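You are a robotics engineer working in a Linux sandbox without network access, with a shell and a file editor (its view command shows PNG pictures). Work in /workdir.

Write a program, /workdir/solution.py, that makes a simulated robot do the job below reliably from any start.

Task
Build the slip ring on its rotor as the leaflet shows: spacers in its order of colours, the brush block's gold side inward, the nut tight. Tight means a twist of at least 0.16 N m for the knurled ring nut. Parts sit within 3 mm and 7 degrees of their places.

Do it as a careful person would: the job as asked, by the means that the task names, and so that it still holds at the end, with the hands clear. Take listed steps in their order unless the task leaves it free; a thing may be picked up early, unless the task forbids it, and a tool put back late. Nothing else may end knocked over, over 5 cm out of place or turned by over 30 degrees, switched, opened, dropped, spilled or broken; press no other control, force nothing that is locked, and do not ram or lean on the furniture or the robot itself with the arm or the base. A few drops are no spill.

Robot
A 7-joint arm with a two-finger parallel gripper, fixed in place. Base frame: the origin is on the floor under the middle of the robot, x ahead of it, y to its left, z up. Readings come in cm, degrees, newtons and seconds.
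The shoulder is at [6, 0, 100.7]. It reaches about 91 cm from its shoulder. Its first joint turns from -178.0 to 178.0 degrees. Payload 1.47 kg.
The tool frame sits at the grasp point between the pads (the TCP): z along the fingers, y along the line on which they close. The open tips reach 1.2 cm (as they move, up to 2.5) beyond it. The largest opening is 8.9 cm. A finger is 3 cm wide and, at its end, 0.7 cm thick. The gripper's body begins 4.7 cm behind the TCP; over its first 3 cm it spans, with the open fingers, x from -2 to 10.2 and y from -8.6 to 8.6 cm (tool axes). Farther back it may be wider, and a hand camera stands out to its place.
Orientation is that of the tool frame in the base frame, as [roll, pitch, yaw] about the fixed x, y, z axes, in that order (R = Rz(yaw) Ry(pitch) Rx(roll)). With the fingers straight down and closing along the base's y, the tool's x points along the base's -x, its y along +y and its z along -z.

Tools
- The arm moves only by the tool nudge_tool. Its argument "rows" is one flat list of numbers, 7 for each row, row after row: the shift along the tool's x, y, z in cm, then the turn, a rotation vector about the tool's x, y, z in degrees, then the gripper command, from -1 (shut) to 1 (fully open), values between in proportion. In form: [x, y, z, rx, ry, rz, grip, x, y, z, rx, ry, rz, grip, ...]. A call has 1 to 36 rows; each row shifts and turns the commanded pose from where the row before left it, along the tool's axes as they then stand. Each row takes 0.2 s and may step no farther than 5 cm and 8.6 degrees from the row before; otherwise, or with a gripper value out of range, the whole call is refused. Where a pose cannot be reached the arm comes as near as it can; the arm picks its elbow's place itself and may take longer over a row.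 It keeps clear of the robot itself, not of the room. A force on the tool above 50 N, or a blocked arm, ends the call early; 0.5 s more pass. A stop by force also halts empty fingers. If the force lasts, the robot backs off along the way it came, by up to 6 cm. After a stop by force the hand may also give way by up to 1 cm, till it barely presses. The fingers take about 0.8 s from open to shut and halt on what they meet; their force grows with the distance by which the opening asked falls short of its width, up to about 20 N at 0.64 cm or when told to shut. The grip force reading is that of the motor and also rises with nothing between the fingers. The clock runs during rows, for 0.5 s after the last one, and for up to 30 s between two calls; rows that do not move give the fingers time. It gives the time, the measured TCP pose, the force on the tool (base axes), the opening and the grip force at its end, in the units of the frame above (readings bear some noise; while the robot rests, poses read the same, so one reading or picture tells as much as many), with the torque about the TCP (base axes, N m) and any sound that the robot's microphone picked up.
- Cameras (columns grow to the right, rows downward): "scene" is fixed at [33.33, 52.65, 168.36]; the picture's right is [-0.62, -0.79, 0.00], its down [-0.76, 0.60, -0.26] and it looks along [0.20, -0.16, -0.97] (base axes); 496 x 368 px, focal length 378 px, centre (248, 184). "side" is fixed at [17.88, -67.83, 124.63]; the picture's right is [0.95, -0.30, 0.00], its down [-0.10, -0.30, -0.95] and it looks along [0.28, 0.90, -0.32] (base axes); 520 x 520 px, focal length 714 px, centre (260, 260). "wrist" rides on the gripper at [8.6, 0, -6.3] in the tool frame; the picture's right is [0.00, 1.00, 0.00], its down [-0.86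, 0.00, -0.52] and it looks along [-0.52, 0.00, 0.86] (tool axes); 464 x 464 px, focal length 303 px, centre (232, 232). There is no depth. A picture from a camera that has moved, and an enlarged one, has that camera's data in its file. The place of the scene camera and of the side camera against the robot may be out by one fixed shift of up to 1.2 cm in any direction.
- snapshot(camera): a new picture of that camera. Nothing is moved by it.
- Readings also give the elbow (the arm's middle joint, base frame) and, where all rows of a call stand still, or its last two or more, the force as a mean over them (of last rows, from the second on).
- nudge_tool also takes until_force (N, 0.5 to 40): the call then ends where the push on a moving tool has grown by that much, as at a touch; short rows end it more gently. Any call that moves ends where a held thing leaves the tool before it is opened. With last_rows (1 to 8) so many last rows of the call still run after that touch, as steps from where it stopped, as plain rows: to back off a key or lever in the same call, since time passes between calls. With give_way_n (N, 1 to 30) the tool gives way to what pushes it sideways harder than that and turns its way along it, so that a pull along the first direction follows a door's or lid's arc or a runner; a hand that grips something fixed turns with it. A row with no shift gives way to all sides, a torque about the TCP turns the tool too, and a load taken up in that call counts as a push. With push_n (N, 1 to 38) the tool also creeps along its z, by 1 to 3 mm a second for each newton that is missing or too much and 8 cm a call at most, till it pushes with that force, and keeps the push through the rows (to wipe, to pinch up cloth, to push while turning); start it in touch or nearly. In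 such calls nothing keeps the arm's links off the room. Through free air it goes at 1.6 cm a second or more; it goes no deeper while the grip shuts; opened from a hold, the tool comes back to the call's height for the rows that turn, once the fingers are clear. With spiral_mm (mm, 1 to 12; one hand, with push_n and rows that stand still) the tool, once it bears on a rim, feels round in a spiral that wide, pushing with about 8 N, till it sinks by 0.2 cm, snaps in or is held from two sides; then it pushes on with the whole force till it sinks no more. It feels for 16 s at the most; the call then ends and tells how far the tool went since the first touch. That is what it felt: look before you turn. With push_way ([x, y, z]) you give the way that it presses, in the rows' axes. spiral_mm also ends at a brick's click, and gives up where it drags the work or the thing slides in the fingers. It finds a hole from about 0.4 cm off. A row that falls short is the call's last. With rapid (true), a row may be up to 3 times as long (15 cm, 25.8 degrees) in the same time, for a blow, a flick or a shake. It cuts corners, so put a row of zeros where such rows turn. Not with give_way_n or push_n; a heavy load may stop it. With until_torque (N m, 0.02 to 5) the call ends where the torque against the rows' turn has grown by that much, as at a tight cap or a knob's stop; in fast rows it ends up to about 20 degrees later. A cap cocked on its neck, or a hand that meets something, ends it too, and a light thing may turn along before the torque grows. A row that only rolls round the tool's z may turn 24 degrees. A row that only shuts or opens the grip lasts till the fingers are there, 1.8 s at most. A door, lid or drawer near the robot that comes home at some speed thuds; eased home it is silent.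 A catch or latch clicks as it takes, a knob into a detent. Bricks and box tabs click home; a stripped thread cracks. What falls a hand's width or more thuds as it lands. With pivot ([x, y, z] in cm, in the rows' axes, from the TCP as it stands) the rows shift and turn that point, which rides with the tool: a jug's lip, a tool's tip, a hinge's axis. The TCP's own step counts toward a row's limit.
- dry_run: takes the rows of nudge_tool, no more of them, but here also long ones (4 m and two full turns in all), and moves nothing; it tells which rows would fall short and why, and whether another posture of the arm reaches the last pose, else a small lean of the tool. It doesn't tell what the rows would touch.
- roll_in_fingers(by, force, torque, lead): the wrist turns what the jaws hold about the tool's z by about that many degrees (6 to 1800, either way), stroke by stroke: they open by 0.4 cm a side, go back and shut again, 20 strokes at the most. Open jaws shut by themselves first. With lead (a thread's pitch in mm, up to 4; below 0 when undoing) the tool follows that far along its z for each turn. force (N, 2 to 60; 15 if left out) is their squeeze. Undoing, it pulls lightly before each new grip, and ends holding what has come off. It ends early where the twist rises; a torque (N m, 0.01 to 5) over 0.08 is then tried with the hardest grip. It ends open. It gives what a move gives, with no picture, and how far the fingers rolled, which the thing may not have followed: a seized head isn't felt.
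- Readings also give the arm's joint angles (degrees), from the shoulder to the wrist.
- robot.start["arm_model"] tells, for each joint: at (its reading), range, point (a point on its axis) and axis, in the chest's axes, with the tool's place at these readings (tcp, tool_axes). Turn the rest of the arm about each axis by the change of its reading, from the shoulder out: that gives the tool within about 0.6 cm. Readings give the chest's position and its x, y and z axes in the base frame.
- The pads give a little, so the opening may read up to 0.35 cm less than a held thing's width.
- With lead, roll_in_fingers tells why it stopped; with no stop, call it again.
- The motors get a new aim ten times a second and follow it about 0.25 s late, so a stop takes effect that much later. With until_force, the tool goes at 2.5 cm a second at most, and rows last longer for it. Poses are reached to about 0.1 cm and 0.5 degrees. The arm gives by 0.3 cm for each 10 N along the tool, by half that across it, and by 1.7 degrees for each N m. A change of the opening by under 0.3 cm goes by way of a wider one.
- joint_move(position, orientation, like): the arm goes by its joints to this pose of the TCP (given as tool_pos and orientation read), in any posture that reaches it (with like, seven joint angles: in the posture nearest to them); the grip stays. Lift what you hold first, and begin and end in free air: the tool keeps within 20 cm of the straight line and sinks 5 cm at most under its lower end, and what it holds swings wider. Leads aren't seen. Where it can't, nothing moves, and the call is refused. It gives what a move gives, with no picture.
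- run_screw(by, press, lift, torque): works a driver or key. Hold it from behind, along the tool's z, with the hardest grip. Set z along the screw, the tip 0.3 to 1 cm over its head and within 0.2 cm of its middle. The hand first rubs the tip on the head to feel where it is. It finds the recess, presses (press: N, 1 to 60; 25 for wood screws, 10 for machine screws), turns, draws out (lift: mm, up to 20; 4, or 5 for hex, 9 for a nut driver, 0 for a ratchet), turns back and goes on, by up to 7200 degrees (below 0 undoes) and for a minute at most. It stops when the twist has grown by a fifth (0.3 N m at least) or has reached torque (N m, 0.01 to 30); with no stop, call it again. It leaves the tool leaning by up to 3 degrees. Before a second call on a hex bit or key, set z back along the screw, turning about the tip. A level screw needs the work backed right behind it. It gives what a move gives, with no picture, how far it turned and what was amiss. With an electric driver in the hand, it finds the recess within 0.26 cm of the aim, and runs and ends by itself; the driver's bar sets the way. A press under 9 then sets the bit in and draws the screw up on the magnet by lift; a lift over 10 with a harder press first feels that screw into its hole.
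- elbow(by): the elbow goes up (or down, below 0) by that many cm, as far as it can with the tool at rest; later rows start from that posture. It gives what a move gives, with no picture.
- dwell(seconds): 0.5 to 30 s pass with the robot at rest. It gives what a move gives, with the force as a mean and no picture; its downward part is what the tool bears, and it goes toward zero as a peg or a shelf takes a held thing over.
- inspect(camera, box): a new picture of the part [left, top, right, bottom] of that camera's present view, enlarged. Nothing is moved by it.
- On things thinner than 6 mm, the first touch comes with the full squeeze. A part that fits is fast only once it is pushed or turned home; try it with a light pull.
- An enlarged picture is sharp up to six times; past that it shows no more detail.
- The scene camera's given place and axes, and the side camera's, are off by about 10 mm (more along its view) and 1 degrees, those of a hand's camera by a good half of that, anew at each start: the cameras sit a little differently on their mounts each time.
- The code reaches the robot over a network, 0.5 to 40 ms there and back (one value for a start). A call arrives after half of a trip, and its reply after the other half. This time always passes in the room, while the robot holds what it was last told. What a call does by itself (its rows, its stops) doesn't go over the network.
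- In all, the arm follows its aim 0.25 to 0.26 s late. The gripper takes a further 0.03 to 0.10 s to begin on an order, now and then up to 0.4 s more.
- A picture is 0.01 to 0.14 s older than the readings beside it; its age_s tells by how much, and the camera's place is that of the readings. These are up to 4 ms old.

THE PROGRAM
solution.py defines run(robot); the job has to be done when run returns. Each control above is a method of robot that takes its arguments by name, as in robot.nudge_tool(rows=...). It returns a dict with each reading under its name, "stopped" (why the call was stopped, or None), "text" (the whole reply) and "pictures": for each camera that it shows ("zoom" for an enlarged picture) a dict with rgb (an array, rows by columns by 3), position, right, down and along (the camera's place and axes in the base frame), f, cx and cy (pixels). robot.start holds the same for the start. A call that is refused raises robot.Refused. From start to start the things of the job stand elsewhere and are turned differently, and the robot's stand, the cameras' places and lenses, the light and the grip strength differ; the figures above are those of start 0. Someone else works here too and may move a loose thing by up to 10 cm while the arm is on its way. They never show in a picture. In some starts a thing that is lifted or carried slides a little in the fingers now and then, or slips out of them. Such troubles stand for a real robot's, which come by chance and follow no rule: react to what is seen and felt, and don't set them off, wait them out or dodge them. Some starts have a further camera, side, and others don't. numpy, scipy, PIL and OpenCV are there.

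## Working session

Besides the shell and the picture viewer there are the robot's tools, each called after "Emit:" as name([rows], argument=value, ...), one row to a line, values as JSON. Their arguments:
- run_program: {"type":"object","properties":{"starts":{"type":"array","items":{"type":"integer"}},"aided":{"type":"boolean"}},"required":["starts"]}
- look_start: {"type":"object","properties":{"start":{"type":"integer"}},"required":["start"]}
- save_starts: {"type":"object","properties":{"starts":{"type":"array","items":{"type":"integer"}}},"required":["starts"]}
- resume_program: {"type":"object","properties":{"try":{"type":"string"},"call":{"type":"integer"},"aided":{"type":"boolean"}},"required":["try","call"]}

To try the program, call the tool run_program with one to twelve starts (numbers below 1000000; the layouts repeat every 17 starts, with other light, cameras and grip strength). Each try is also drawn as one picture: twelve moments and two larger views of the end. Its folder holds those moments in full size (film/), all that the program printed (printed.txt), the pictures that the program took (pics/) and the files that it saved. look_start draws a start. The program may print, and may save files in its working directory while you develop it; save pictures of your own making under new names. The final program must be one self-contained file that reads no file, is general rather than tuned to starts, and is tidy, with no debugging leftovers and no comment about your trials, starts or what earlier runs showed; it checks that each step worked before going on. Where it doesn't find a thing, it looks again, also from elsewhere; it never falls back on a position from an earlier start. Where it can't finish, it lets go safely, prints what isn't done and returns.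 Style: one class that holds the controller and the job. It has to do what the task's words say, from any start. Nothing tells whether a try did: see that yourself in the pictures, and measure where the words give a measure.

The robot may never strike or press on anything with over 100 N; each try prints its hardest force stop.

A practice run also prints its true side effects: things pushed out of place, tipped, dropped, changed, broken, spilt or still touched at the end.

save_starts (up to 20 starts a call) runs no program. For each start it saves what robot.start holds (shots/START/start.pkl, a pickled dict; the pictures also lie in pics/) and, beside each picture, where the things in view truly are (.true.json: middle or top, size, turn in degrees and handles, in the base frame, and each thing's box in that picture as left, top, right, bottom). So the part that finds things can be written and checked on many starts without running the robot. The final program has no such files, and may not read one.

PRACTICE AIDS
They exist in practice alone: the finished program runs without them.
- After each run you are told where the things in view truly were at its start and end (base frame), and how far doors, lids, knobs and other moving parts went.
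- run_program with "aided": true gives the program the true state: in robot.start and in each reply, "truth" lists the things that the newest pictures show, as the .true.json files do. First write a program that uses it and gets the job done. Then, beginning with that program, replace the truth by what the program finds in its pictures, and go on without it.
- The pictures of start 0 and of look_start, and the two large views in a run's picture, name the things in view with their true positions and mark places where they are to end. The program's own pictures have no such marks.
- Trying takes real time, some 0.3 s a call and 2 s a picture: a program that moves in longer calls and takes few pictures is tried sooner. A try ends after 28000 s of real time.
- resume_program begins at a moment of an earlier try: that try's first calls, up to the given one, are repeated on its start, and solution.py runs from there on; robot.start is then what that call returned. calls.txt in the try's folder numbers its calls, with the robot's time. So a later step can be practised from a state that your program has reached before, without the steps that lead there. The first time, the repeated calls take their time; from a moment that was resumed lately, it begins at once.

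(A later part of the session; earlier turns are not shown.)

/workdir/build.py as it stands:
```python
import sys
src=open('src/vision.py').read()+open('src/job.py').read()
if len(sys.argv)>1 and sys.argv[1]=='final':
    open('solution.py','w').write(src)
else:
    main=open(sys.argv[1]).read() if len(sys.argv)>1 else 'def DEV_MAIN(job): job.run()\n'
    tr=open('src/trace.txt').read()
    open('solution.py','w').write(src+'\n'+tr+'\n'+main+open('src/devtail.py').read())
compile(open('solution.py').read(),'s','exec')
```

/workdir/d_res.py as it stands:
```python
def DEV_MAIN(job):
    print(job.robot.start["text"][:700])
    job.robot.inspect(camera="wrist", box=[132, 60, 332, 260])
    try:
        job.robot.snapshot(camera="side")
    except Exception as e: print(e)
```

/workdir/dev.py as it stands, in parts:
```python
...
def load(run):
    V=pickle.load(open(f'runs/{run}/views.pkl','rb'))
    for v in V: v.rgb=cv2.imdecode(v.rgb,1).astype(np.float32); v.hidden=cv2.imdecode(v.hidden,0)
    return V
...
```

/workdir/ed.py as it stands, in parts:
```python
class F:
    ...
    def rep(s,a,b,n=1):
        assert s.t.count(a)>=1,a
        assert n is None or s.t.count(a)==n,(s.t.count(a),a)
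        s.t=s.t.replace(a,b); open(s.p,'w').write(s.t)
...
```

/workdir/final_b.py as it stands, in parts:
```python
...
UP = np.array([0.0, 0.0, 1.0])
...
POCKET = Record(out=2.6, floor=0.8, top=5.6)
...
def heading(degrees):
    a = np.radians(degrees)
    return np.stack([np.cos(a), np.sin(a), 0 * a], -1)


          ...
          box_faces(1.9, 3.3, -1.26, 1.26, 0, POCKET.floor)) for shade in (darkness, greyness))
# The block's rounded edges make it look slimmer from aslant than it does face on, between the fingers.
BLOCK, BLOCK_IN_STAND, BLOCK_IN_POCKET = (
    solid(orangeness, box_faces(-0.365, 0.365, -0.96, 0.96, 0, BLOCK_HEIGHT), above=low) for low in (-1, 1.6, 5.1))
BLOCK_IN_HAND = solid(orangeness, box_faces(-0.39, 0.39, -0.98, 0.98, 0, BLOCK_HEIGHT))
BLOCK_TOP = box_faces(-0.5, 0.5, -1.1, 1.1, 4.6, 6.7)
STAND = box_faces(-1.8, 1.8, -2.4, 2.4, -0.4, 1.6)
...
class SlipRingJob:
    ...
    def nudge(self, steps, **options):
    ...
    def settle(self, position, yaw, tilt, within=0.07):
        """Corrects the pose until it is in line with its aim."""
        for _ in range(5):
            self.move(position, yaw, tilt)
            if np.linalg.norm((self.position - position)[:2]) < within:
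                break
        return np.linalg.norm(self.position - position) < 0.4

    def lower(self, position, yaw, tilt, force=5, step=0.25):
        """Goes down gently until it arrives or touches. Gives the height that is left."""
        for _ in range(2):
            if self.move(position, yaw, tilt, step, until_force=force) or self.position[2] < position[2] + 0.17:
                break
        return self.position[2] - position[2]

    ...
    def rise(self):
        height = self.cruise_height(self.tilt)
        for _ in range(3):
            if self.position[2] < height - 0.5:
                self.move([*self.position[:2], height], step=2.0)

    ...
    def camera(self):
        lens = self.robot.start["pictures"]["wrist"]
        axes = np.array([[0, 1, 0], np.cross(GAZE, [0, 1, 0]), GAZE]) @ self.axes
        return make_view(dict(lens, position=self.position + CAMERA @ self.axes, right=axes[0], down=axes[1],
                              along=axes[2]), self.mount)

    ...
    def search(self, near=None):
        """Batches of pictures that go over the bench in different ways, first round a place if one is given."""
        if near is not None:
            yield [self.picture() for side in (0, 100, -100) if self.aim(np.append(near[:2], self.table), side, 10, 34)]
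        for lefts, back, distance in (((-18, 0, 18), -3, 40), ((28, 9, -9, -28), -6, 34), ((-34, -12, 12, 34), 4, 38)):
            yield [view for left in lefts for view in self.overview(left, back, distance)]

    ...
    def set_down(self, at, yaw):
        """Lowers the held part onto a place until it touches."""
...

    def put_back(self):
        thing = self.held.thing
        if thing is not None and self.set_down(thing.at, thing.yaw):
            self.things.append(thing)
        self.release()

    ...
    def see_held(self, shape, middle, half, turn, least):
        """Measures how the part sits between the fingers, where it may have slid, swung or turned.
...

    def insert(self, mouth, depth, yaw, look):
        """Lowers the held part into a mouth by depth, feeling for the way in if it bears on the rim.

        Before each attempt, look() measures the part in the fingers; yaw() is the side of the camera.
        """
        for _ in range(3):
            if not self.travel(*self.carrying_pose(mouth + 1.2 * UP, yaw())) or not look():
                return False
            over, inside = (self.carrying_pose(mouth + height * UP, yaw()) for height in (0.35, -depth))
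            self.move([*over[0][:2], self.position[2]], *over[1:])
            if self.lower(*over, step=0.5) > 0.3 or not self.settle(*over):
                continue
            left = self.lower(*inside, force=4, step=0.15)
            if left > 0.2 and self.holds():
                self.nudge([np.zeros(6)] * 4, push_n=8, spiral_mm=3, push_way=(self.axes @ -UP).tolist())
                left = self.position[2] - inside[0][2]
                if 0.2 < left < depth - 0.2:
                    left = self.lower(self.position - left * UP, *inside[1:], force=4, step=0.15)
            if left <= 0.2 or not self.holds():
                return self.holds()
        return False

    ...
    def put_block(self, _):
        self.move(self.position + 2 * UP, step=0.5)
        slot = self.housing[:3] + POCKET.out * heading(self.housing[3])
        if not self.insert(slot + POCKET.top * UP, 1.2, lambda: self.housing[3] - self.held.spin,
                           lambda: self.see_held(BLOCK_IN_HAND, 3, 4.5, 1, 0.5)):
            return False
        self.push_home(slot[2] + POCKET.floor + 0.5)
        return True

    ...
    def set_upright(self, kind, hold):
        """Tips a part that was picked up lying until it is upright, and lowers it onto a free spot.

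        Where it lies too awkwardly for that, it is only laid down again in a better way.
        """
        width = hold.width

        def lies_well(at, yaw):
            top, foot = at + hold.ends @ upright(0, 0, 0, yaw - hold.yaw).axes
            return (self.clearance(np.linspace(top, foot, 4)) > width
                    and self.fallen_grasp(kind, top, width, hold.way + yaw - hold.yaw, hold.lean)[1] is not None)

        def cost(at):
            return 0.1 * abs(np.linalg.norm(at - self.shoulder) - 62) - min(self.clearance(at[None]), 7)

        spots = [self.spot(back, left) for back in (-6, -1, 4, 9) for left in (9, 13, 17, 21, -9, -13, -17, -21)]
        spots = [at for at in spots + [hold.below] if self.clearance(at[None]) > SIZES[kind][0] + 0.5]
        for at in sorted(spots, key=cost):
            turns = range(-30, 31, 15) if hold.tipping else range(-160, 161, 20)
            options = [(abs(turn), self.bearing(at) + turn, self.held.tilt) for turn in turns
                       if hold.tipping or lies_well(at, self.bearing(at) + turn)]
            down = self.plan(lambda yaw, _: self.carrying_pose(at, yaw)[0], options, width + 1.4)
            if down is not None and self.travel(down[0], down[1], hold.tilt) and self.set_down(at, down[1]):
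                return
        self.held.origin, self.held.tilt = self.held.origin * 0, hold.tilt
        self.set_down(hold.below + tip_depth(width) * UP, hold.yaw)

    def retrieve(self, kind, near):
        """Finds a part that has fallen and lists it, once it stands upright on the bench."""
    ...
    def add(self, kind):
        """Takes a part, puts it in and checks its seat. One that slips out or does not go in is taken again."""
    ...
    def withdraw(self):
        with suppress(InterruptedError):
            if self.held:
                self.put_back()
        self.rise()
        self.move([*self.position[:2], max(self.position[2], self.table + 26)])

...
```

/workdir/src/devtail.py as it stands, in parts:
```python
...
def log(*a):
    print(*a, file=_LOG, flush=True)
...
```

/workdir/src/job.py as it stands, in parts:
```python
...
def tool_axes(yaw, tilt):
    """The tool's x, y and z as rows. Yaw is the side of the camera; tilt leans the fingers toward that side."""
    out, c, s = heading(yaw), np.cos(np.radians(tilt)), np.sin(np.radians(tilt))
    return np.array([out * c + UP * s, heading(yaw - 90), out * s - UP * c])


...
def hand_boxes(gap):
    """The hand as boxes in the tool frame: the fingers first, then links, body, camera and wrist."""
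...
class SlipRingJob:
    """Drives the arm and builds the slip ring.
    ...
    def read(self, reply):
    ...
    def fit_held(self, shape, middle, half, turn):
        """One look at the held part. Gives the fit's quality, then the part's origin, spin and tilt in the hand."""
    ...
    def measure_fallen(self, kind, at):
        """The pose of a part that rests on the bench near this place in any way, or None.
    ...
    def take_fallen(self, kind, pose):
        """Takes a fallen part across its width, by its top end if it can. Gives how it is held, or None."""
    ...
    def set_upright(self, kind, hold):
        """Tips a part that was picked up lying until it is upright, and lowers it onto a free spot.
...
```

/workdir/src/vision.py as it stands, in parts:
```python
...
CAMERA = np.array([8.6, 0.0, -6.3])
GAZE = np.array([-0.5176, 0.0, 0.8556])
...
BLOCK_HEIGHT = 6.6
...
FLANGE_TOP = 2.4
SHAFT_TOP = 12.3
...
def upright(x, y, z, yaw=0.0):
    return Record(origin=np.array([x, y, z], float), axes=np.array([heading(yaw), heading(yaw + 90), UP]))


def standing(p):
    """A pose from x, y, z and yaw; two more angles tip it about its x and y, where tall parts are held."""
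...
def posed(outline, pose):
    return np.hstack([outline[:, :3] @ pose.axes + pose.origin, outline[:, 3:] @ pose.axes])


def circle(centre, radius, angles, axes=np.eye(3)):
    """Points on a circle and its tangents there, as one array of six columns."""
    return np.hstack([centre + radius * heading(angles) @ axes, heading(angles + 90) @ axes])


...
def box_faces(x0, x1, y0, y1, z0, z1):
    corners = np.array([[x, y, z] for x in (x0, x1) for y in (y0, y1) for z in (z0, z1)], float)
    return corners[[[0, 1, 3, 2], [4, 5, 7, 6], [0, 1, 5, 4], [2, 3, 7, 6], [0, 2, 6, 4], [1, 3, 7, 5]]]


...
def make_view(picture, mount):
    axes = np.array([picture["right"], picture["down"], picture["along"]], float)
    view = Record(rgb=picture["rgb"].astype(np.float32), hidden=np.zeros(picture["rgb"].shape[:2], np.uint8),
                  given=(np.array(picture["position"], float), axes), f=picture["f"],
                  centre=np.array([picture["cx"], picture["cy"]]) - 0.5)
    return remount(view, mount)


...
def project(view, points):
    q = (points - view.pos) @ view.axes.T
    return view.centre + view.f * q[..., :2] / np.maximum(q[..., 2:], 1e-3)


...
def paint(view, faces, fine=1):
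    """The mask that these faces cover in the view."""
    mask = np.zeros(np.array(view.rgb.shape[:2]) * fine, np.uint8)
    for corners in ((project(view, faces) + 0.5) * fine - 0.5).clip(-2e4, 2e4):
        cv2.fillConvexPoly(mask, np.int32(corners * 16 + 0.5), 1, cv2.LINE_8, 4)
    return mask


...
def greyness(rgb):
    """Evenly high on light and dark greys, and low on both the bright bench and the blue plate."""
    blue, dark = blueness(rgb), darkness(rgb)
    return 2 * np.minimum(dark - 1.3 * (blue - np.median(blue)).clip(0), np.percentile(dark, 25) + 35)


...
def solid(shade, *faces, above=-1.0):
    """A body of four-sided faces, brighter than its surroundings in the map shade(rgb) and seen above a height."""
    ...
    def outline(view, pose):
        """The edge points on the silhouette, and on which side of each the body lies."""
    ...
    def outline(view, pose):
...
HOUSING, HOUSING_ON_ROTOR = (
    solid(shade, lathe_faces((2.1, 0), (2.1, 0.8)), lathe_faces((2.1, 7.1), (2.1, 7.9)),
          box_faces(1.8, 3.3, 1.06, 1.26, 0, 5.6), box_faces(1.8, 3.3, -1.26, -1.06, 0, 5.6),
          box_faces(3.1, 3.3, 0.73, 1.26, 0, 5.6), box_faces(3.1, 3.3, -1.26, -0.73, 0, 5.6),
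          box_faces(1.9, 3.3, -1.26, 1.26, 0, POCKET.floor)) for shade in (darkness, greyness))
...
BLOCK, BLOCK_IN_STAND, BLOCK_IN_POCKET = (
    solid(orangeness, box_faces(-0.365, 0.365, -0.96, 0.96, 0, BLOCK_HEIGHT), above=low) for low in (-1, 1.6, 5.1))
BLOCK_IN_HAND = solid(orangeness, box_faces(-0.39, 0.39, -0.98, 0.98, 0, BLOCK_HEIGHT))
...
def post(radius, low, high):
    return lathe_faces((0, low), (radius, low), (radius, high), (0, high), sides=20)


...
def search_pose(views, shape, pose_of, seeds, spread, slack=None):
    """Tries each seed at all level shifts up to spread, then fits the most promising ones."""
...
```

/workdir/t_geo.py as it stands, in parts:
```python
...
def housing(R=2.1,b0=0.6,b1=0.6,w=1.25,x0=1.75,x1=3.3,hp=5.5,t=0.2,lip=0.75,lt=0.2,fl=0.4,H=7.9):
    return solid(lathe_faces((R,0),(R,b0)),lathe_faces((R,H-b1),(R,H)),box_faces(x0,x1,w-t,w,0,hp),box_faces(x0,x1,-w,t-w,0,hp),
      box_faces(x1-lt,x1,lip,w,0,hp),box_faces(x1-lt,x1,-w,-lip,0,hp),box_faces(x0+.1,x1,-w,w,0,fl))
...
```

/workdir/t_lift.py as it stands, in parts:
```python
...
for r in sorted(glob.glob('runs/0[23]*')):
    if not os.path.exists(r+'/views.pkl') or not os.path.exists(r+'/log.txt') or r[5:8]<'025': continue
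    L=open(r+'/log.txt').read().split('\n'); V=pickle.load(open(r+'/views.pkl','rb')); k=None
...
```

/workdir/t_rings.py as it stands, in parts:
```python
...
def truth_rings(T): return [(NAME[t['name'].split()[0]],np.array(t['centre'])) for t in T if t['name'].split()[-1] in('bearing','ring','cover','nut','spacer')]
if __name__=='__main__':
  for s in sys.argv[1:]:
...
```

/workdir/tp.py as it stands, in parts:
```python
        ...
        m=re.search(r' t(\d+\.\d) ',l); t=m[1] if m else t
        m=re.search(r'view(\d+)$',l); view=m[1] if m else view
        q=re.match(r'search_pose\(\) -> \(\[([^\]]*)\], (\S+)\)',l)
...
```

```bash
cd /workdir && cat > t_h.py <<'E'
import json,pickle,numpy as np,sys
from PIL import Image
exec(open('src/vision.py').read()+open('src/job.py').read())
np.set_printoptions(precision=2,suppress=True)
st=pickle.load(open('runs/039_start8007/state_block_242.pkl','rb'))
foot,mount,stack,table=st['foot'],st['mount'],st['stack'],st['table']
print(foot,mount,stack,st['front'])
d='runs/038_start8007/pics/'
views=[]
for n in ['284','286','288','291']:
    j=json.load(open(d+n+'_zoom.json')); j['rgb']=np.array(Image.open(d+n+'_zoom.png').convert('RGB'))
    v=make_view(j,mount); print(n,j['position'])
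    rotor = [post(2.8, 1.8, FLANGE_TOP), post(1.7, 0, stack), post(0.7, 0, SHAFT_TOP)]
    v.hidden|=paint(v,np.concatenate(rotor)+foot); views.append(v)
seeds=[[*foot[:2],table+h,t] for h in (FLANGE_TOP,FLANGE_TOP+.6) for t in range(0,360,10)]
res=[]
for k in (2,3,4):
    a=search_pose(views[:k],HOUSING_ON_ROTOR,standing,seeds,1.2,[1,1,.1,20])
    b=search_pose(views[:k],HOUSING_ON_ROTOR,standing,seeds,0.0,[.02,.02,.1,20])
    print(k,a,b); res.append((a,b))
W=Image.new('RGB',(1600,800))
for i,v in enumerate(views):
    im=v.rgb.astype(np.uint8).copy()
    p=res[-1][0][0]
    for q in project(v,posed(HOUSING_ON_ROTOR.outline(v,standing(p))[0],standing(p))[:,:3]): cv2.circle(im,(int(q[0]),int(q[1])),1,(0,255,0),-1)
    W.paste(Image.fromarray(im).resize((400,400)),(i*400,0))
    g=greyness(v.rgb); g=(g-g.min())/(g.max()-g.min())*255
    W.paste(Image.fromarray(g.astype(np.uint8)).resize((400,400)),(i*400,400))
W.save('/tmp/m1.png')
E
python3 t_h.py
```

```text
[56.55 32.99 74.01] [ 0.59 -0.29  0.21  0.19 -0.22  0.62] 10.3 -0.0033027515795181622
284 [42.39, 38.74, 101.22]
286 [56.05, 17.76, 101.27]
288 [62.05, 28.16, 99.18]
291 [68.77, 3.87, 99.3]
2 (array([ 56.55,  32.9 ,  76.36, 177.63]), 0.722889051524871) (array([ 56.55,  32.91,  76.36, 177.86]), 0.7515371867588588)
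3 (array([ 56.55,  32.9 ,  76.36, 177.63]), 0.722889051524871) (array([ 56.55,  32.91,  76.36, 177.86]), 0.7515371867588588)
4 (array([ 56.55,  32.9 ,  76.36, 177.63]), 0.722889051524871) (array([ 56.55,  32.91,  76.36, 177.86]), 0.7515371867588588)
```

View /tmp/m1.png

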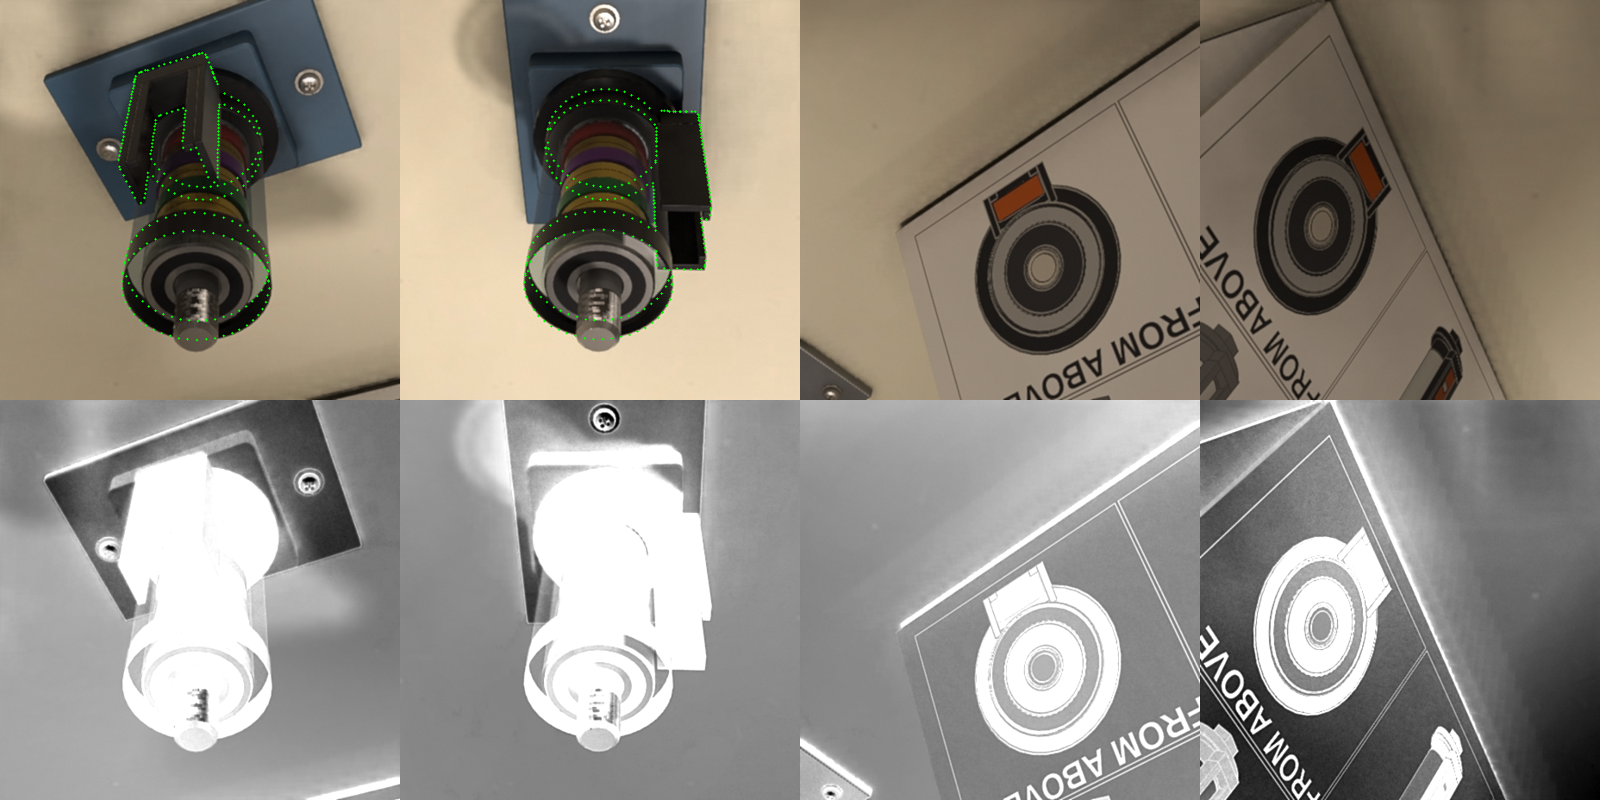

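```bash
cd /workdir && cat > t_b.py <<'E'
import json,pickle,numpy as np,sys
from PIL import Image
exec(open('src/vision.py').read()+open('src/job.py').read())
np.set_printoptions(precision=2,suppress=True)
st=pickle.load(open('runs/039_start8007/state_block_242.pkl','rb'))
foot,mount,stack,table=st['foot'],st['mount'],st['stack'],st['table']
d='runs/038_start8007/pics/'
def load(n):
    j=json.load(open(d+n+'_zoom.json')); j['rgb']=np.array(Image.open(d+n+'_zoom.png').convert('RGB'))
    A=np.array([j['right'],j['down'],j['along']]); C=np.array([[0, 1, 0], np.cross(GAZE, [0, 1, 0]), GAZE])
    axes=C.T@A; pos=np.array(j['position'])-CAMERA@axes
    return j,pos,axes
views=[]
for n in ['294','296','299']:
    j,pos,axes=load(n); views.append(make_view(j,mount)); print(n,pos)
tips = [(0, 0)] + [tip for angle in (7, -7, 15, -15) for tip in ((angle, 0), (0, angle))]
seeds = [[57.18,19.8, table + height, turn, *tip] for height in (0.2, 1.1) for turn in range(0, 180, 15) for tip in tips]
print(search_pose(views[:2],BLOCK_IN_STAND,standing,seeds,1.6,[1,1,.3,20,5,5]))
W=Image.new('RGB',(1600,400))
for i,n in enumerate(['303','311','317','322']):
    j,pos,axes=load(n); print(n,pos,axes[0])
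    job=SlipRingJob.__new__(SlipRingJob); job.position,job.axes,job.gap,job.mount=pos,axes,2.0,mount
    job.yaw=np.degrees(np.arctan2(axes[1,0],-axes[1,1])); job.tilt=np.degrees(np.arctan2(axes[0,2],-axes[2,2]))
    v=make_view(j,mount)
    fingers = np.concatenate([box_faces(*box) for box in hand_boxes(2.0)[:6]])
    v.hidden = cv2.dilate(paint(v, fingers @ axes + pos), np.ones((7, 7)))
    job.picture=lambda *a: v
    job.held=Record(origin=np.array([1.02,0,6.99]),spin=180,tilt=0)
    if i: print(job.fit_held(BLOCK_IN_HAND,3,4.5,1))
E
python3 t_b.py
```

```text
294 [52.06 23.27 93.61]
296 [55.77 13.77 93.71]
299 [51.79 23.12 91.76]
(array([ 57.11,  19.84,  74.26, 147.37,   0.09,   0.3 ]), 0.9404025486537388)
303 [56.3  20.5  84.39] [ 0.85 -0.53  0.01]
311 [52.96 32.99 95.14] [ 1.   -0.03  0.01]
(0.9766625837846236, (array([ 0.84, -0.03,  6.99]), np.float64(179.44428397155548), np.float64(0.0005664715856282809)))
317 [53.33 33.02 95.47] [ 1.   -0.02 -0.  ]
(0.9746525851162997, (array([ 0.83, -0.03,  6.99]), np.float64(179.35198501832625), np.float64(0.0004678276026273964)))
322 [53.24 33.07 95.56] [ 1.   -0.02  0.01]
(0.9745866987440321, (array([ 0.83, -0.04,  6.99]), np.float64(179.31952640368905), np.float64(0.0004914193370686992)))
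```

```bash
cd /workdir && python3 - <<'E'
import re,glob,numpy as np
rows=[]
for f in sorted(glob.glob('runs/0[23]*/log.txt')):
    if f<'runs/026': continue
    L=open(f).read().split('\n'); z=None
    for i,l in enumerate(L):
        m=re.match(r'take_block\(<kind=block at=\[([^\]]*)\]>\) -> True',l)
        if m: z=float(m[1].split()[2])
        if l.startswith('HELD block True'):
            m=re.search(r'True \[([^\]]*)\] moved \[([^\]]*)\] tilt \S+ \((\S+)\)',l); o=np.array(m[1].split(),float); d=np.array(m[2].split(),float)
            nxt=L[i:i+14]; low=[x.split('-> ')[1] for x in nxt if x.startswith('lower')][:2]
            sp=any('spiral' in x for x in nxt)
            rows.append((z,*d,float(m[3])))
            if sp or float(low[0])>0.3 or abs(d[0])>0.17: print(f[5:-8],z,o,d,m[3],low,sp)
r=np.array(rows); ok=(np.abs(r[:,3])<0.01)&(np.abs(r[:,4])<1)&(r[:,0]>74.15)
print(len(r),ok.sum(),'mean',r[ok].mean(0).round(3),'sd',r[ok].std(0).round(3))
E
python3 -c "
from PIL import Image
d='runs/038_start8007/pics/'
names=['399','424','449','473','498','522','547','574','600','604']
W=Image.new('RGB',(5*300,2*300))
for i,n in enumerate(names):
    W.paste(Image.open(d+n+'_zoom.png').convert('RGB').resize((300,300)),((i%5)*300,(i//5)*300))
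W.save('/tmp/m1.png')
"
```

```text
026_start301 74.36 [0.87 0.03 6.92] [-0.21  0.03  0.  ] +0.0 ['-0.10', '0.07'] False
026_start307 74.34 [0.92 0.   6.93] [-0.02  0.    0.  ] +0.0 ['0.02', '0.92'] True
028_start317 74.35 [0.61 0.01 7.36] [-0.19  0.01  0.37] +0.0 ['0.04', '-0.01'] False
028_start320 74.32 [ 1.01 -0.04  6.91] [-0.13 -0.04  0.  ] +0.0 ['-0.14', '0.77'] True
028_start354 74.14 [0.87 0.02 6.83] [-0.31  0.02  0.  ] +0.0 ['-0.11', '0.01'] False
029_start404 74.27 [ 0.8  -0.08  7.07] [-0.2  -0.08  0.  ] +0.0 ['0.08', '-0.15'] False
029_start405 74.21 [0.82 0.03 6.88] [-0.15  0.03  0.  ] +0.0 ['-0.04', '0.67'] True
029_start408 74.33 [ 0.86 -0.1   6.97] [-0.18 -0.1   0.  ] +0.0 ['0.14', '-0.11'] False
031_start415 74.4 [0.37 0.01 7.25] [-0.2   0.01  0.3 ] +0.0 ['-0.15', '-0.05'] False
031_start421 74.4 [ 1.01 -0.03  6.98] [-0.22 -0.03  0.  ] +0.0 ['0.09', '0.04'] False
031_start446 74.36 [ 0.88 -0.02  6.91] [-0.18 -0.02  0.  ] +0.0 ['-0.10', '0.02'] False
032_start503 74.28 [1.   0.03 6.97] [-0.09  0.03  0.  ] +0.0 ['0.07', '0.90'] True
032_start505 74.51 [ 0.9  -0.08  6.9 ] [-0.21 -0.08  0.  ] +0.0 ['-0.04', '0.82'] True
034_start522 74.36 [0.88 0.02 6.87] [-0.2   0.02  0.  ] +0.0 ['0.02', '0.83'] True
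034_start524 74.35 [1.13 0.04 6.95] [-0.2   0.04  0.  ] +0.0 ['-0.14', '0.13'] False
035_start524 74.29 [ 1.06 -0.01  6.9 ] [-0.28 -0.01  0.  ] +0.0 ['-0.00', '-0.06'] False
77 71 mean [ 7.4339e+01 -7.4000e-02  4.0000e-03  0.0000e+00  0.0000e+00] sd [0.064 0.079 0.042 0.    0.   ]
```

View /tmp/m1.png

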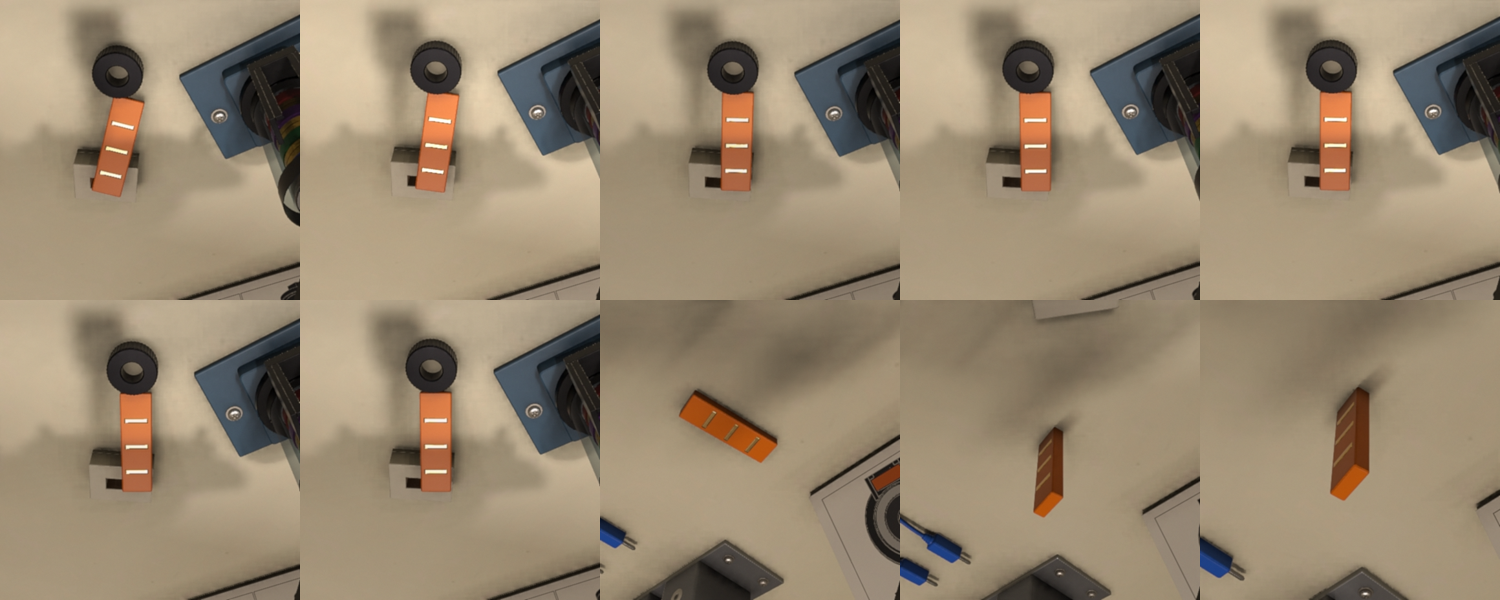

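```bash
cd /workdir && sed -n 376,400p runs/038_start8007/calls.txt | tr '\n' ';'; echo; cat > t_f.py <<'E'
import json,pickle,numpy as np,sys
from PIL import Image
exec(open('src/vision.py').read()+open('src/job.py').read())
np.set_printoptions(precision=2,suppress=True)
st=pickle.load(open('runs/039_start8007/state_block_242.pkl','rb'))
d='runs/038_start8007/pics/'
def mk():
    job=SlipRingJob.__new__(SlipRingJob); vars(job).update(st)
    job.things=[Record(**t) for t in st['things'] if t['kind']!='block']; job.leaflet=Record(**st['leaflet']); job.stand=upright(57.1,19.88,74.3,147.3)
    return job
print([(t.kind,t.at[:2]) for t in mk().things])
for pair in (('399','402'),('449','451'),('547','549')):
    job=mk(); names=list(pair)
    def picture(*a):
        n=names.pop(0); j=json.load(open(d+n+'_zoom.json')); j['rgb']=np.array(Image.open(d+n+'_zoom.png').convert('RGB')); return make_view(j,job.mount)
    job.picture=picture; job.aim=lambda *a: bool(names)
    pose=job.measure_fallen('block',np.array([54.5,22,74]))
    print('POSE',pose.origin,pose.axes[2],pose.stands)
    job.rise=lambda:None
    def travel(p,y,t): job.position,job.yaw,job.tilt,job.axes=p,y,t,tool_axes(y,t); print('  travel',p,round(y),t); return True
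    job.travel=travel
    def grasp(pose,width,origin,spin=0):
        job.held=Record(origin=job.axes @ (origin - job.position) * [1, 0, 1], width=width,tilt=job.tilt, spin=0, thing=None); return True
    job.grasp=grasp
    job.set_down=lambda at,yaw: print('  set_down',at,round(yaw)) or True
    hold=job.take_fallen('block',pose); print('  ',hold)
    job.set_upright('block',hold)
E
python3 t_f.py
```

```text
376 697.5 s nudge_tool;377 697.5 s inspect;378 705.2 s nudge_tool;379 705.2 s inspect;380 710.9 s nudge_tool;381 716.5 s nudge_tool;382 717.2 s nudge_tool;383 718.7 s nudge_tool;384 719.6 s nudge_tool;385 725.9 s nudge_tool;386 726.7 s nudge_tool;387 731.8 s nudge_tool;388 732.5 s nudge_tool;389 736.5 s nudge_tool;390 737.4 s nudge_tool;391 739.3 s nudge_tool;392 740.0 s nudge_tool;393 742.5 s nudge_tool;394 742.5 s snapshot;395 746.0 s nudge_tool;396 746.0 s snapshot;397 752.4 s nudge_tool;398 752.4 s snapshot;399 760.1 s nudge_tool;400 760.1 s inspect;
[('nut', array([50.9 , 24.79])), ('cover', array([49.4, 11.4]))]
POSE [56.95 20.   77.02] [-0.64  0.66 -0.38] False
  travel [53.73 23.32 76.61] 321 0
   namespace(tipping=False, below=array([53.73, 23.32, 74.01]), ends=array([[-0.  ,  0.  ,  1.11],
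       [ 3.22, -3.32,  3.01]]), width=2.0, yaw=np.float64(321.0908520182241), tilt=0, way=np.float64(134.0908520182241), lean=np.float64(112.41834884067204))
  set_down [53.73 23.32 76.51] 321
POSE [57.79 21.03 76.42] [-0.82  0.48 -0.32] False
  travel [53.71 23.43 76.61] 150 0
   namespace(tipping=False, below=array([53.71, 23.43, 74.01]), ends=array([[ 0.  , -0.  ,  0.81],
       [ 4.08, -2.4 ,  2.41]]), width=2.0, yaw=np.float64(149.57250871320662), tilt=0, way=np.float64(149.57250871320662), lean=np.float64(108.68586353795325))
  set_down [53.71 23.43 76.51] 150
POSE [52.46 24.02 74.4 ] [ 0.83 -0.46  0.32] False
  travel [54.27 23.17 76.99] -36 40
   namespace(tipping=False, below=array([55.19, 22.5 , 74.01]), ends=array([[ 1.41, -0.79,  1.97],
       [-2.73,  1.53,  0.39]]), width=2.0, yaw=np.float64(-36.14817489178951), tilt=40, way=np.float64(-29.148174891789512), lean=np.float64(71.58315863523383))
  travel [64.43 11.76 76.99] 11 40
  set_down [65.55 11.99 74.01] 11
```

```bash
cd /workdir && sed -i 's/^d=.runs/_sp=search_pose\ndef search_pose(*a,**k):\n    r=_sp(*a,**k); print("   raw",r); return r\n&/' t_b.py && python3 t_b.py; python3 - <<'E'
import re,glob,numpy as np
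rows=[]
for f in sorted(glob.glob('runs/0[23]*/log.txt')):
    if f<'runs/026': continue
    L=open(f).read().split('\n'); z=None
    for i,l in enumerate(L):
        m=re.match(r'take_block\(<kind=block at=\[([^\]]*)\]>\) -> True',l)
        if m: z=float(m[1].split()[2])
        if l.startswith('HELD block True') and 'looks 1' in l:
            m=re.search(r'True \[([^\]]*)\] moved \[([^\]]*)\] tilt (\S+) \((\S+)\)',l); o=np.array(m[1].split(),float); d=np.array(m[2].split(),float)
            if abs(float(m[3]))>2 or abs(float(m[4]))>1: continue
            raw=np.array(re.search(r'\[([^\]]*)\]',L[i-2])[1].split(),float)
            tool=eval(re.search(r't\d+\.\d (\[[^\]]*\])',L[i-4])[1])
            # the arm's place at the mouth and after it has let go, radial part
            j=next(k for k in range(i,len(L)) if L[k].startswith('insert('))
            rows.append((z,tool[2]-raw[2]-(o-d)[2],d[0]))
r=np.array(rows); r=r[np.abs(r[:,1])<0.5]
print(len(r),r.mean(0).round(3),r.std(0).round(3)); print(np.corrcoef(r.T).round(2)); print(np.sort(r[:,1]).round(2))
E
```

```text
294 [52.06 23.27 93.61]
296 [55.77 13.77 93.71]
299 [51.79 23.12 91.76]
   raw (array([ 57.11,  19.84,  74.26, 147.37,   0.09,   0.3 ]), 0.9404025486537388)
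(array([ 57.11,  19.84,  74.26, 147.37,   0.09,   0.3 ]), 0.9404025486537388)
303 [56.3  20.5  84.39] [ 0.85 -0.53  0.01]
311 [52.96 32.99 95.14] [ 1.   -0.03  0.01]
   raw (array([ 53.74,  32.99,  87.99, 177.61,   0.4 ]), 0.9766625837846236)
   raw (array([ 53.64,  32.99,  87.87, 177.85,  -3.12]), 0.8743958906693892)
(0.9766625837846236, (array([ 0.84, -0.03,  6.99]), np.float64(179.44428397155548), np.float64(0.0005664715856282809)))
317 [53.33 33.02 95.47] [ 1.   -0.02 -0.  ]
   raw (array([ 54.06,  33.03,  88.31, 178.37,  -0.04]), 0.9746525851162997)
   raw (array([ 53.91,  33.03,  88.1 , 178.64,  -4.52]), 0.8699532212882206)
(0.9746525851162997, (array([ 0.83, -0.03,  6.99]), np.float64(179.35198501832625), np.float64(0.0004678276026273964)))
322 [53.24 33.07 95.56] [ 1.   -0.02  0.01]
   raw (array([ 54.02,  33.05,  88.41, 178.33,   0.35]), 0.9745866987440321)
   raw (array([ 53.9 ,  33.05,  88.25, 178.51,  -3.54]), 0.8755182634320176)
(0.9745866987440321, (array([ 0.83, -0.04,  6.99]), np.float64(179.31952640368905), np.float64(0.0004914193370686992)))
55 [74.339  0.151 -0.089] [0.072 0.073 0.084]
[[1.   0.22 0.18]
 [0.22 1.   0.17]
 [0.18 0.17 1.  ]]
[-0.    0.05  0.07  0.07  0.07  0.08  0.08  0.08  0.09  0.09  0.1   0.1
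  0.1   0.1   0.11  0.11  0.11  0.11  0.11  0.11  0.12  0.12  0.13  0.13
  0.13  0.13  0.13  0.13  0.13  0.14  0.15  0.15  0.16  0.16  0.16  0.16
  0.17  0.17  0.18  0.18  0.19  0.19  0.19  0.2   0.2   0.21  0.21  0.22
  0.22  0.23  0.23  0.28  0.28  0.37  0.41]
```

```bash
cd /workdir && cat > t_c.py <<'E'
import pickle,glob,re,numpy as np,sys,os
from multiprocessing import Pool
exec(open('src/vision.py').read()+open('src/job.py').read())
np.set_printoptions(precision=3,suppress=True,linewidth=160)
VAR=[(0.39,0.98),(0.365,0.96),(0.35,0.97),(0.33,0.97),(0.33,0.965)]
def one(f):
    L=open(f).read().split('\n'); pk=f.replace('log.txt','views.pkl')
    if not os.path.exists(pk): return []
    V=pickle.load(open(pk,'rb')); out=[]
    for i,l in enumerate(L):
        if l.startswith('HELD block True') and 'looks 1' in l:
            v=V[int(re.search(r'view(\d+)',L[i-3])[1])]; v.rgb=cv2.imdecode(v.rgb,1).astype(np.float32); v.hidden=cv2.imdecode(v.hidden,0)
            s=v.state; job=SlipRingJob.__new__(SlipRingJob); job.position,job.axes,job.gap,job.held=s['position'],s['axes'],s['gap'],s['held']; axes=job.axes
            job.yaw=np.degrees(np.arctan2(axes[1,0],-axes[1,1])); job.tilt=np.degrees(np.arctan2(axes[0,2],-axes[2,2])); job.picture=lambda *a: v
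            row=[]
            for t,w in VAR:
                raws=[]; sp=search_pose
                globals()['search_pose']=lambda *a,**k:(raws.append(sp(*a,**k)),raws[-1])[1]
                q,(o,_,tilt)=job.fit_held(solid(orangeness,box_faces(-t,t,-w,w,0,BLOCK_HEIGHT)),3,4.5,1); globals()['search_pose']=sp
                row.append([q,raws[1][1]-raws[0][1],(axes@(raws[0][0][:3]-job.position))[2]-job.held.origin[2],*(o-job.held.origin),tilt-job.held.tilt])
            out.append((f[5:-8],row)); break
    return out
if __name__=='__main__':
    R=sum(Pool(4).map(one,[f for f in sorted(glob.glob('runs/0[23]*/log.txt')) if f>='runs/026']),[])
    A=np.array([r for _,r in R]); ok=(np.abs(A[:,0,2])<0.5)&(np.abs(A[:,0,6])<1)
    print(len(A),ok.sum())
    for k,v in enumerate(VAR): print(v,'mean',A[ok,k].mean(0),'sd',A[ok,k].std(0),'dx',A[ok,k,3].min().round(2),A[ok,k,3].max().round(2),'dz',A[ok,k,2].min().round(2),A[ok,k,2].max().round(2),'swingadv',A[ok,k,1].max().round(2))
    for (n,r),o in zip(R,ok):
        if not o: print(n,np.array(r)[[0,3]])
E
timeout 550 python3 t_c.py
```

```text
56 56
(0.39, 0.98) mean [ 0.97  -0.062  0.161 -0.081  0.006  0.022  0.   ] sd [0.017 0.045 0.071 0.088 0.043 0.081 0.   ] dx -0.31 0.1 dz 0.01 0.37 swingadv 0.0
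(0.365, 0.96) mean [ 0.964 -0.087  0.025 -0.02   0.006  0.     0.001] sd [0.022 0.028 0.064 0.09  0.043 0.    0.   ] dx -0.25 0.13 dz -0.11 0.24 swingadv -0.0
(0.35, 0.97) mean [ 0.969 -0.081  0.024 -0.032  0.006  0.     0.   ] sd [0.015 0.039 0.065 0.09  0.043 0.    0.   ] dx -0.27 0.13 dz -0.13 0.26 swingadv 0.0
(0.33, 0.97) mean [ 0.971 -0.08  -0.032 -0.02   0.006  0.     0.   ] sd [0.009 0.042 0.069 0.089 0.043 0.    0.   ] dx -0.25 0.13 dz -0.19 0.22 swingadv 0.0
(0.33, 0.965) mean [ 0.969 -0.085 -0.045 -0.014  0.006  0.     0.   ] sd [0.012 0.037 0.069 0.089 0.043 0.    0.   ] dx -0.24 0.14 dz -0.2 0.21 swingadv -0.0
```

```bash
cd /workdir && rm -rf src_old9 && cp -r src src_old9 && cat ed.py && python3 - <<'E'
from ed import *
v.rep('''# The block's rounded edges make it look slimmer from aslant than it does face on, between the fingers.
''','''# The block's rounded edges make it look a little slimmer than it is.
''')
v.rep('''BLOCK_IN_HAND = solid(orangeness, box_faces(-0.39, 0.39, -0.98, 0.98, 0, BLOCK_HEIGHT))
''','')
j.rep('''    def put_back(self):
        thing = self.held.thing
        if thing is not None and self.set_down(thing.at, thing.yaw):
''','''    def feel_way_in(self):
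        self.nudge([np.zeros(6)] * 4, push_n=8, spiral_mm=3, push_way=(self.axes @ -UP).tolist())

    def put_back(self):
        thing = self.held.thing
        if thing is not None and self.set_down(thing.at, thing.yaw):
            if (self.position + self.held.origin @ self.axes)[2] > thing.at[2] + 0.8:
                self.feel_way_in()
''')
j.rep('''    def insert(self, mouth, depth, yaw, look):''','''    def insert(self, mouth, depth, yaw, look, aside=0):''')
j.rep('''yaw() is the side of the camera.
        """
        for _ in range(3):
''','''yaw() is the side of the camera.
        Where something stops the part above the mouth, the next attempt is shifted by aside.
        """
        for _ in range(4):
''')
j.rep('''            if self.lower(*over, step=0.5) > 0.3 or not self.settle(*over):
                continue
''','''            if self.lower(*over, step=0.5) > 0.3:
                mouth = mouth + aside
                continue
            if not self.settle(*over):
                continue
''')
j.rep('''                self.nudge([np.zeros(6)] * 4, push_n=8, spiral_mm=3, push_way=(self.axes @ -UP).tolist())
                left =''','''                self.feel_way_in()
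                left =''')
j.rep('''        slot = self.housing[:3] + POCKET.out * heading(self.housing[3])
''','''        outward = heading(self.housing[3])
        slot = self.housing[:3] + POCKET.out * outward
''')
j.rep('''lambda: self.see_held(BLOCK_IN_HAND, 3, 4.5, 1, 0.5)):''','''lambda: self.see_held(BLOCK, 3, 4.5, 1, 0.5), 0.25 * outward):''')
E
diff -r src src_old9 | head -70
python3 - <<'E'
import pickle,numpy as np
st=pickle.load(open('/workdir/runs/039_start8007/state_block_242.pkl','rb'))
for k in ('position','axes','gap','joints','yaw','tilt'): st.pop(k)
np.set_printoptions(precision=5)
head='from numpy import array\nSTATE = '+repr(st)+'''
def restore(job):
    vars(job).update(STATE); job.things=[Record(**t) for t in STATE['things'] if t['kind']!='block']; job.leaflet=Record(**STATE['leaflet'])
    job.stand=upright(57.1,19.88,74.3,147.3); job.housing=np.array([56.55,32.9,76.36,177.63])
'''
open('/workdir/d_res.py','w').write(head+'''
def DEV_MAIN(job):
    restore(job); job.opening=0
    job.held=Record(origin=np.array([1.02,0,6.99]),width=2.0,tilt=0,spin=180,thing=Record(kind='block',at=np.array([57.1,19.86,74.28]),yaw=327.3,score=9,tries=0))
    see=job.see_held; wrong=[0.37]
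    def see_wrong(*a):
        r=see(*a)
        if job.held.thing.kind=='block' and wrong[0]: job.held.origin[0]=1.0-wrong[0]
        return r
    job.see_held=see_wrong
    job.rise(); job.see_held(BLOCK,3,4.5,1,0.5)
    job.put_back(); log('TRUTH',[ (t.get('name'),t.get('middle')) for t in job.robot.snapshot(camera='wrist').get('truth',[]) if 'brush' in str(t.get('name'))])
    wrong[0]=0.45
    job.add('block')
''')
open('/workdir/d_res2.py','w').write(head+'''
def DEV_MAIN(job):
    restore(job); job.opening=3.2
    job.retrieve('block', job.position)
    for k in ('block','cover','nut'): job.add(k)
    job.withdraw()
''')
E
python3 build.py d_res.py
```

```text
class F:
    def __init__(s,p): s.p=p; s.t=open(p).read()
    def rep(s,a,b,n=1):
        assert s.t.count(a)>=1,a
        assert n is None or s.t.count(a)==n,(s.t.count(a),a)
        s.t=s.t.replace(a,b); open(s.p,'w').write(s.t)
    def cut(s,a,b,new):
        i=s.t.index(a); k=s.t.index(b,i); s.t=s.t[:i]+new+s.t[k:]; open(s.p,'w').write(s.t)
v=F('src/vision.py'); j=F('src/job.py')
diff -r src/job.py src_old9/job.py
469,471d468
<     def feel_way_in(self):
<         self.nudge([np.zeros(6)] * 4, push_n=8, spiral_mm=3, push_way=(self.axes @ -UP).tolist())
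< 
475,476d471
<             if (self.position + self.held.origin @ self.axes)[2] > thing.at[2] + 0.8:
<                 self.feel_way_in()
520c515
<     def insert(self, mouth, depth, yaw, look, aside=0):
---
>     def insert(self, mouth, depth, yaw, look):
524d518
<         Where something stops the part above the mouth, the next attempt is shifted by aside.
526c520
<         for _ in range(4):
---
>         for _ in range(3):
531,534c525
<             if self.lower(*over, step=0.5) > 0.3:
<                 mouth = mouth + aside
<                 continue
<             if not self.settle(*over):
---
>             if self.lower(*over, step=0.5) > 0.3 or not self.settle(*over):
538c529
<                 self.feel_way_in()
---
>                 self.nudge([np.zeros(6)] * 4, push_n=8, spiral_mm=3, push_way=(self.axes @ -UP).tolist())
811,812c802
<         outward = heading(self.housing[3])
<         slot = self.housing[:3] + POCKET.out * outward
---
>         slot = self.housing[:3] + POCKET.out * heading(self.housing[3])
814c804
<                            lambda: self.see_held(BLOCK, 3, 4.5, 1, 0.5), 0.25 * outward):
---
>                            lambda: self.see_held(BLOCK_IN_HAND, 3, 4.5, 1, 0.5)):
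diff -r src/vision.py src_old9/vision.py
281c281
< # The block's rounded edges make it look a little slimmer than it is.
---
> # The block's rounded edges make it look slimmer from aslant than it does face on, between the fingers.
283a284
> BLOCK_IN_HAND = solid(orangeness, box_faces(-0.39, 0.39, -0.98, 0.98, 0, BLOCK_HEIGHT))
```

Emit:
resume_program(try="038_start8007", call=274, aided=true)

```text
start 8007: the program ran to its end; ended at 453 s after 1 calls; force stops 0; side effects: sr brush is still touched; picture: runs/041_start8007/film.png
truly, at the start (base frame, cm): ball bearing middle [48.5, 54.0, 74.5], turned -68.0 degrees; red spacer middle [56.3, 52.7, 74.4], turned -137.0 degrees; brass contact ring middle [58.9, 45.4, 74.4], turned 113.0 degrees; purple spacer middle [46.4, 30.5, 74.4], turned -125.0 degrees; brass contact ring middle [69.1, 54.3, 74.4], turned 53.0 degrees; green spacer middle [65.0, 43.3, 74.4], turned 36.0 degrees; brass contact ring middle [49.8, 39.6, 74.4], turned 134.0 degrees; blue spacer middle [44.6, 47.6, 74.4], turned 29.0 degrees; ball bearing middle [59.0, 61.8, 74.5], turned 29.0 degrees; clear housing middle [63.5, 22.8, 77.9], turned 6.0 degrees; orange brush block middle [57.1, 19.9, 77.7], turned -124.0 degrees; end cover middle [49.3, 11.5, 74.4], turned -76.0 degrees; knurled ring nut middle [50.8, 24.8, 74.6], turned 75.0 degrees; blue lead middle [54.0, -4.9, 74.2]; red lead middle [54.1, -16.0, 74.2]; brush stand middle [57.1, 19.9, 74.9], turned -124.0 degrees
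truly, at the end (base frame, cm): ball bearing middle [56.5, 33.0, 76.9], turned -86.0 degrees; red spacer middle [56.5, 33.0, 77.8], turned -93.0 degrees; brass contact ring middle [56.5, 33.0, 80.3], turned 115.0 degrees; purple spacer middle [56.5, 33.0, 79.5], turned -139.0 degrees; brass contact ring middle [56.5, 33.0, 82.0], turned 45.0 degrees; green spacer middle [56.5, 33.0, 81.1], turned 33.0 degrees; brass contact ring middle [56.5, 33.0, 78.6], turned 159.0 degrees; ball bearing middle [56.5, 33.0, 83.7], turned 12.0 degrees; clear housing middle [55.9, 33.0, 80.3], turned -92.0 degrees; orange brush block middle [54.3, 33.0, 91.8], turned -92.0 degrees; end cover middle [49.3, 11.5, 74.4], turned -76.0 degrees; knurled ring nut middle [50.8, 24.8, 74.6], turned 75.0 degrees; slip ring rotor middle [56.5, 33.0, 80.4], turned -90.0 degrees; brush stand middle [57.1, 19.9, 74.9], turned -124.0 degrees; leaflet middle [83.9, 33.0, 87.3], turned -90.0 degrees; blue plug middle [66.8, -2.6, 74.6], turned -90.0 degrees
era
    lens = self.robot.start["pictures"]["wrist"]
           ~~~~~~~~~~~~~~~~~~~~~~~~~~~~^^^^^^^^^
KeyError: 'wrist'
```

```bash
cd /workdir && python3 - <<'E'
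from ed import *
j.rep('''        width = hold.width

''','''        width, lean = hold.width, min(hold.lean, 90)

''')
j.rep('hold.way + yaw - hold.yaw, hold.lean)[1]','hold.way + yaw - hold.yaw, lean)[1]')
for f in ('d_res.py','d_res2.py'):
    F(f).rep("def restore(job):\n","def restore(job):\n    job.robot.start=dict(job.robot.start,pictures=job.robot.snapshot(camera='wrist')['pictures'])\n")
E
python3 t_f.py | grep -v namespace | cut -c1-90; python3 build.py d_res.py
```

```text
[('nut', array([50.9 , 24.79])), ('cover', array([49.4, 11.4]))]
POSE [56.95 20.   77.02] [-0.64  0.66 -0.38] False
  travel [53.73 23.32 76.61] 321 0
       [ 3.22, -3.32,  3.01]]), width=2.0, yaw=np.float64(321.0908520182241), tilt=0, way=
  travel [65.55 11.99 76.61] 11 0
  set_down [65.55 11.99 74.01] 11
POSE [57.79 21.03 76.42] [-0.82  0.48 -0.32] False
  travel [53.71 23.43 76.61] 150 0
       [ 4.08, -2.4 ,  2.41]]), width=2.0, yaw=np.float64(149.57250871320662), tilt=0, way
  travel [65.55 11.99 76.61] 51 0
  set_down [65.55 11.99 74.01] 51
POSE [52.46 24.02 74.4 ] [ 0.83 -0.46  0.32] False
  travel [54.27 23.17 76.99] -36 40
       [-2.73,  1.53,  0.39]]), width=2.0, yaw=np.float64(-36.14817489178951), tilt=40, wa
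  travel [64.43 11.76 76.99] 11 40
  set_down [65.55 11.99 74.01] 11
```

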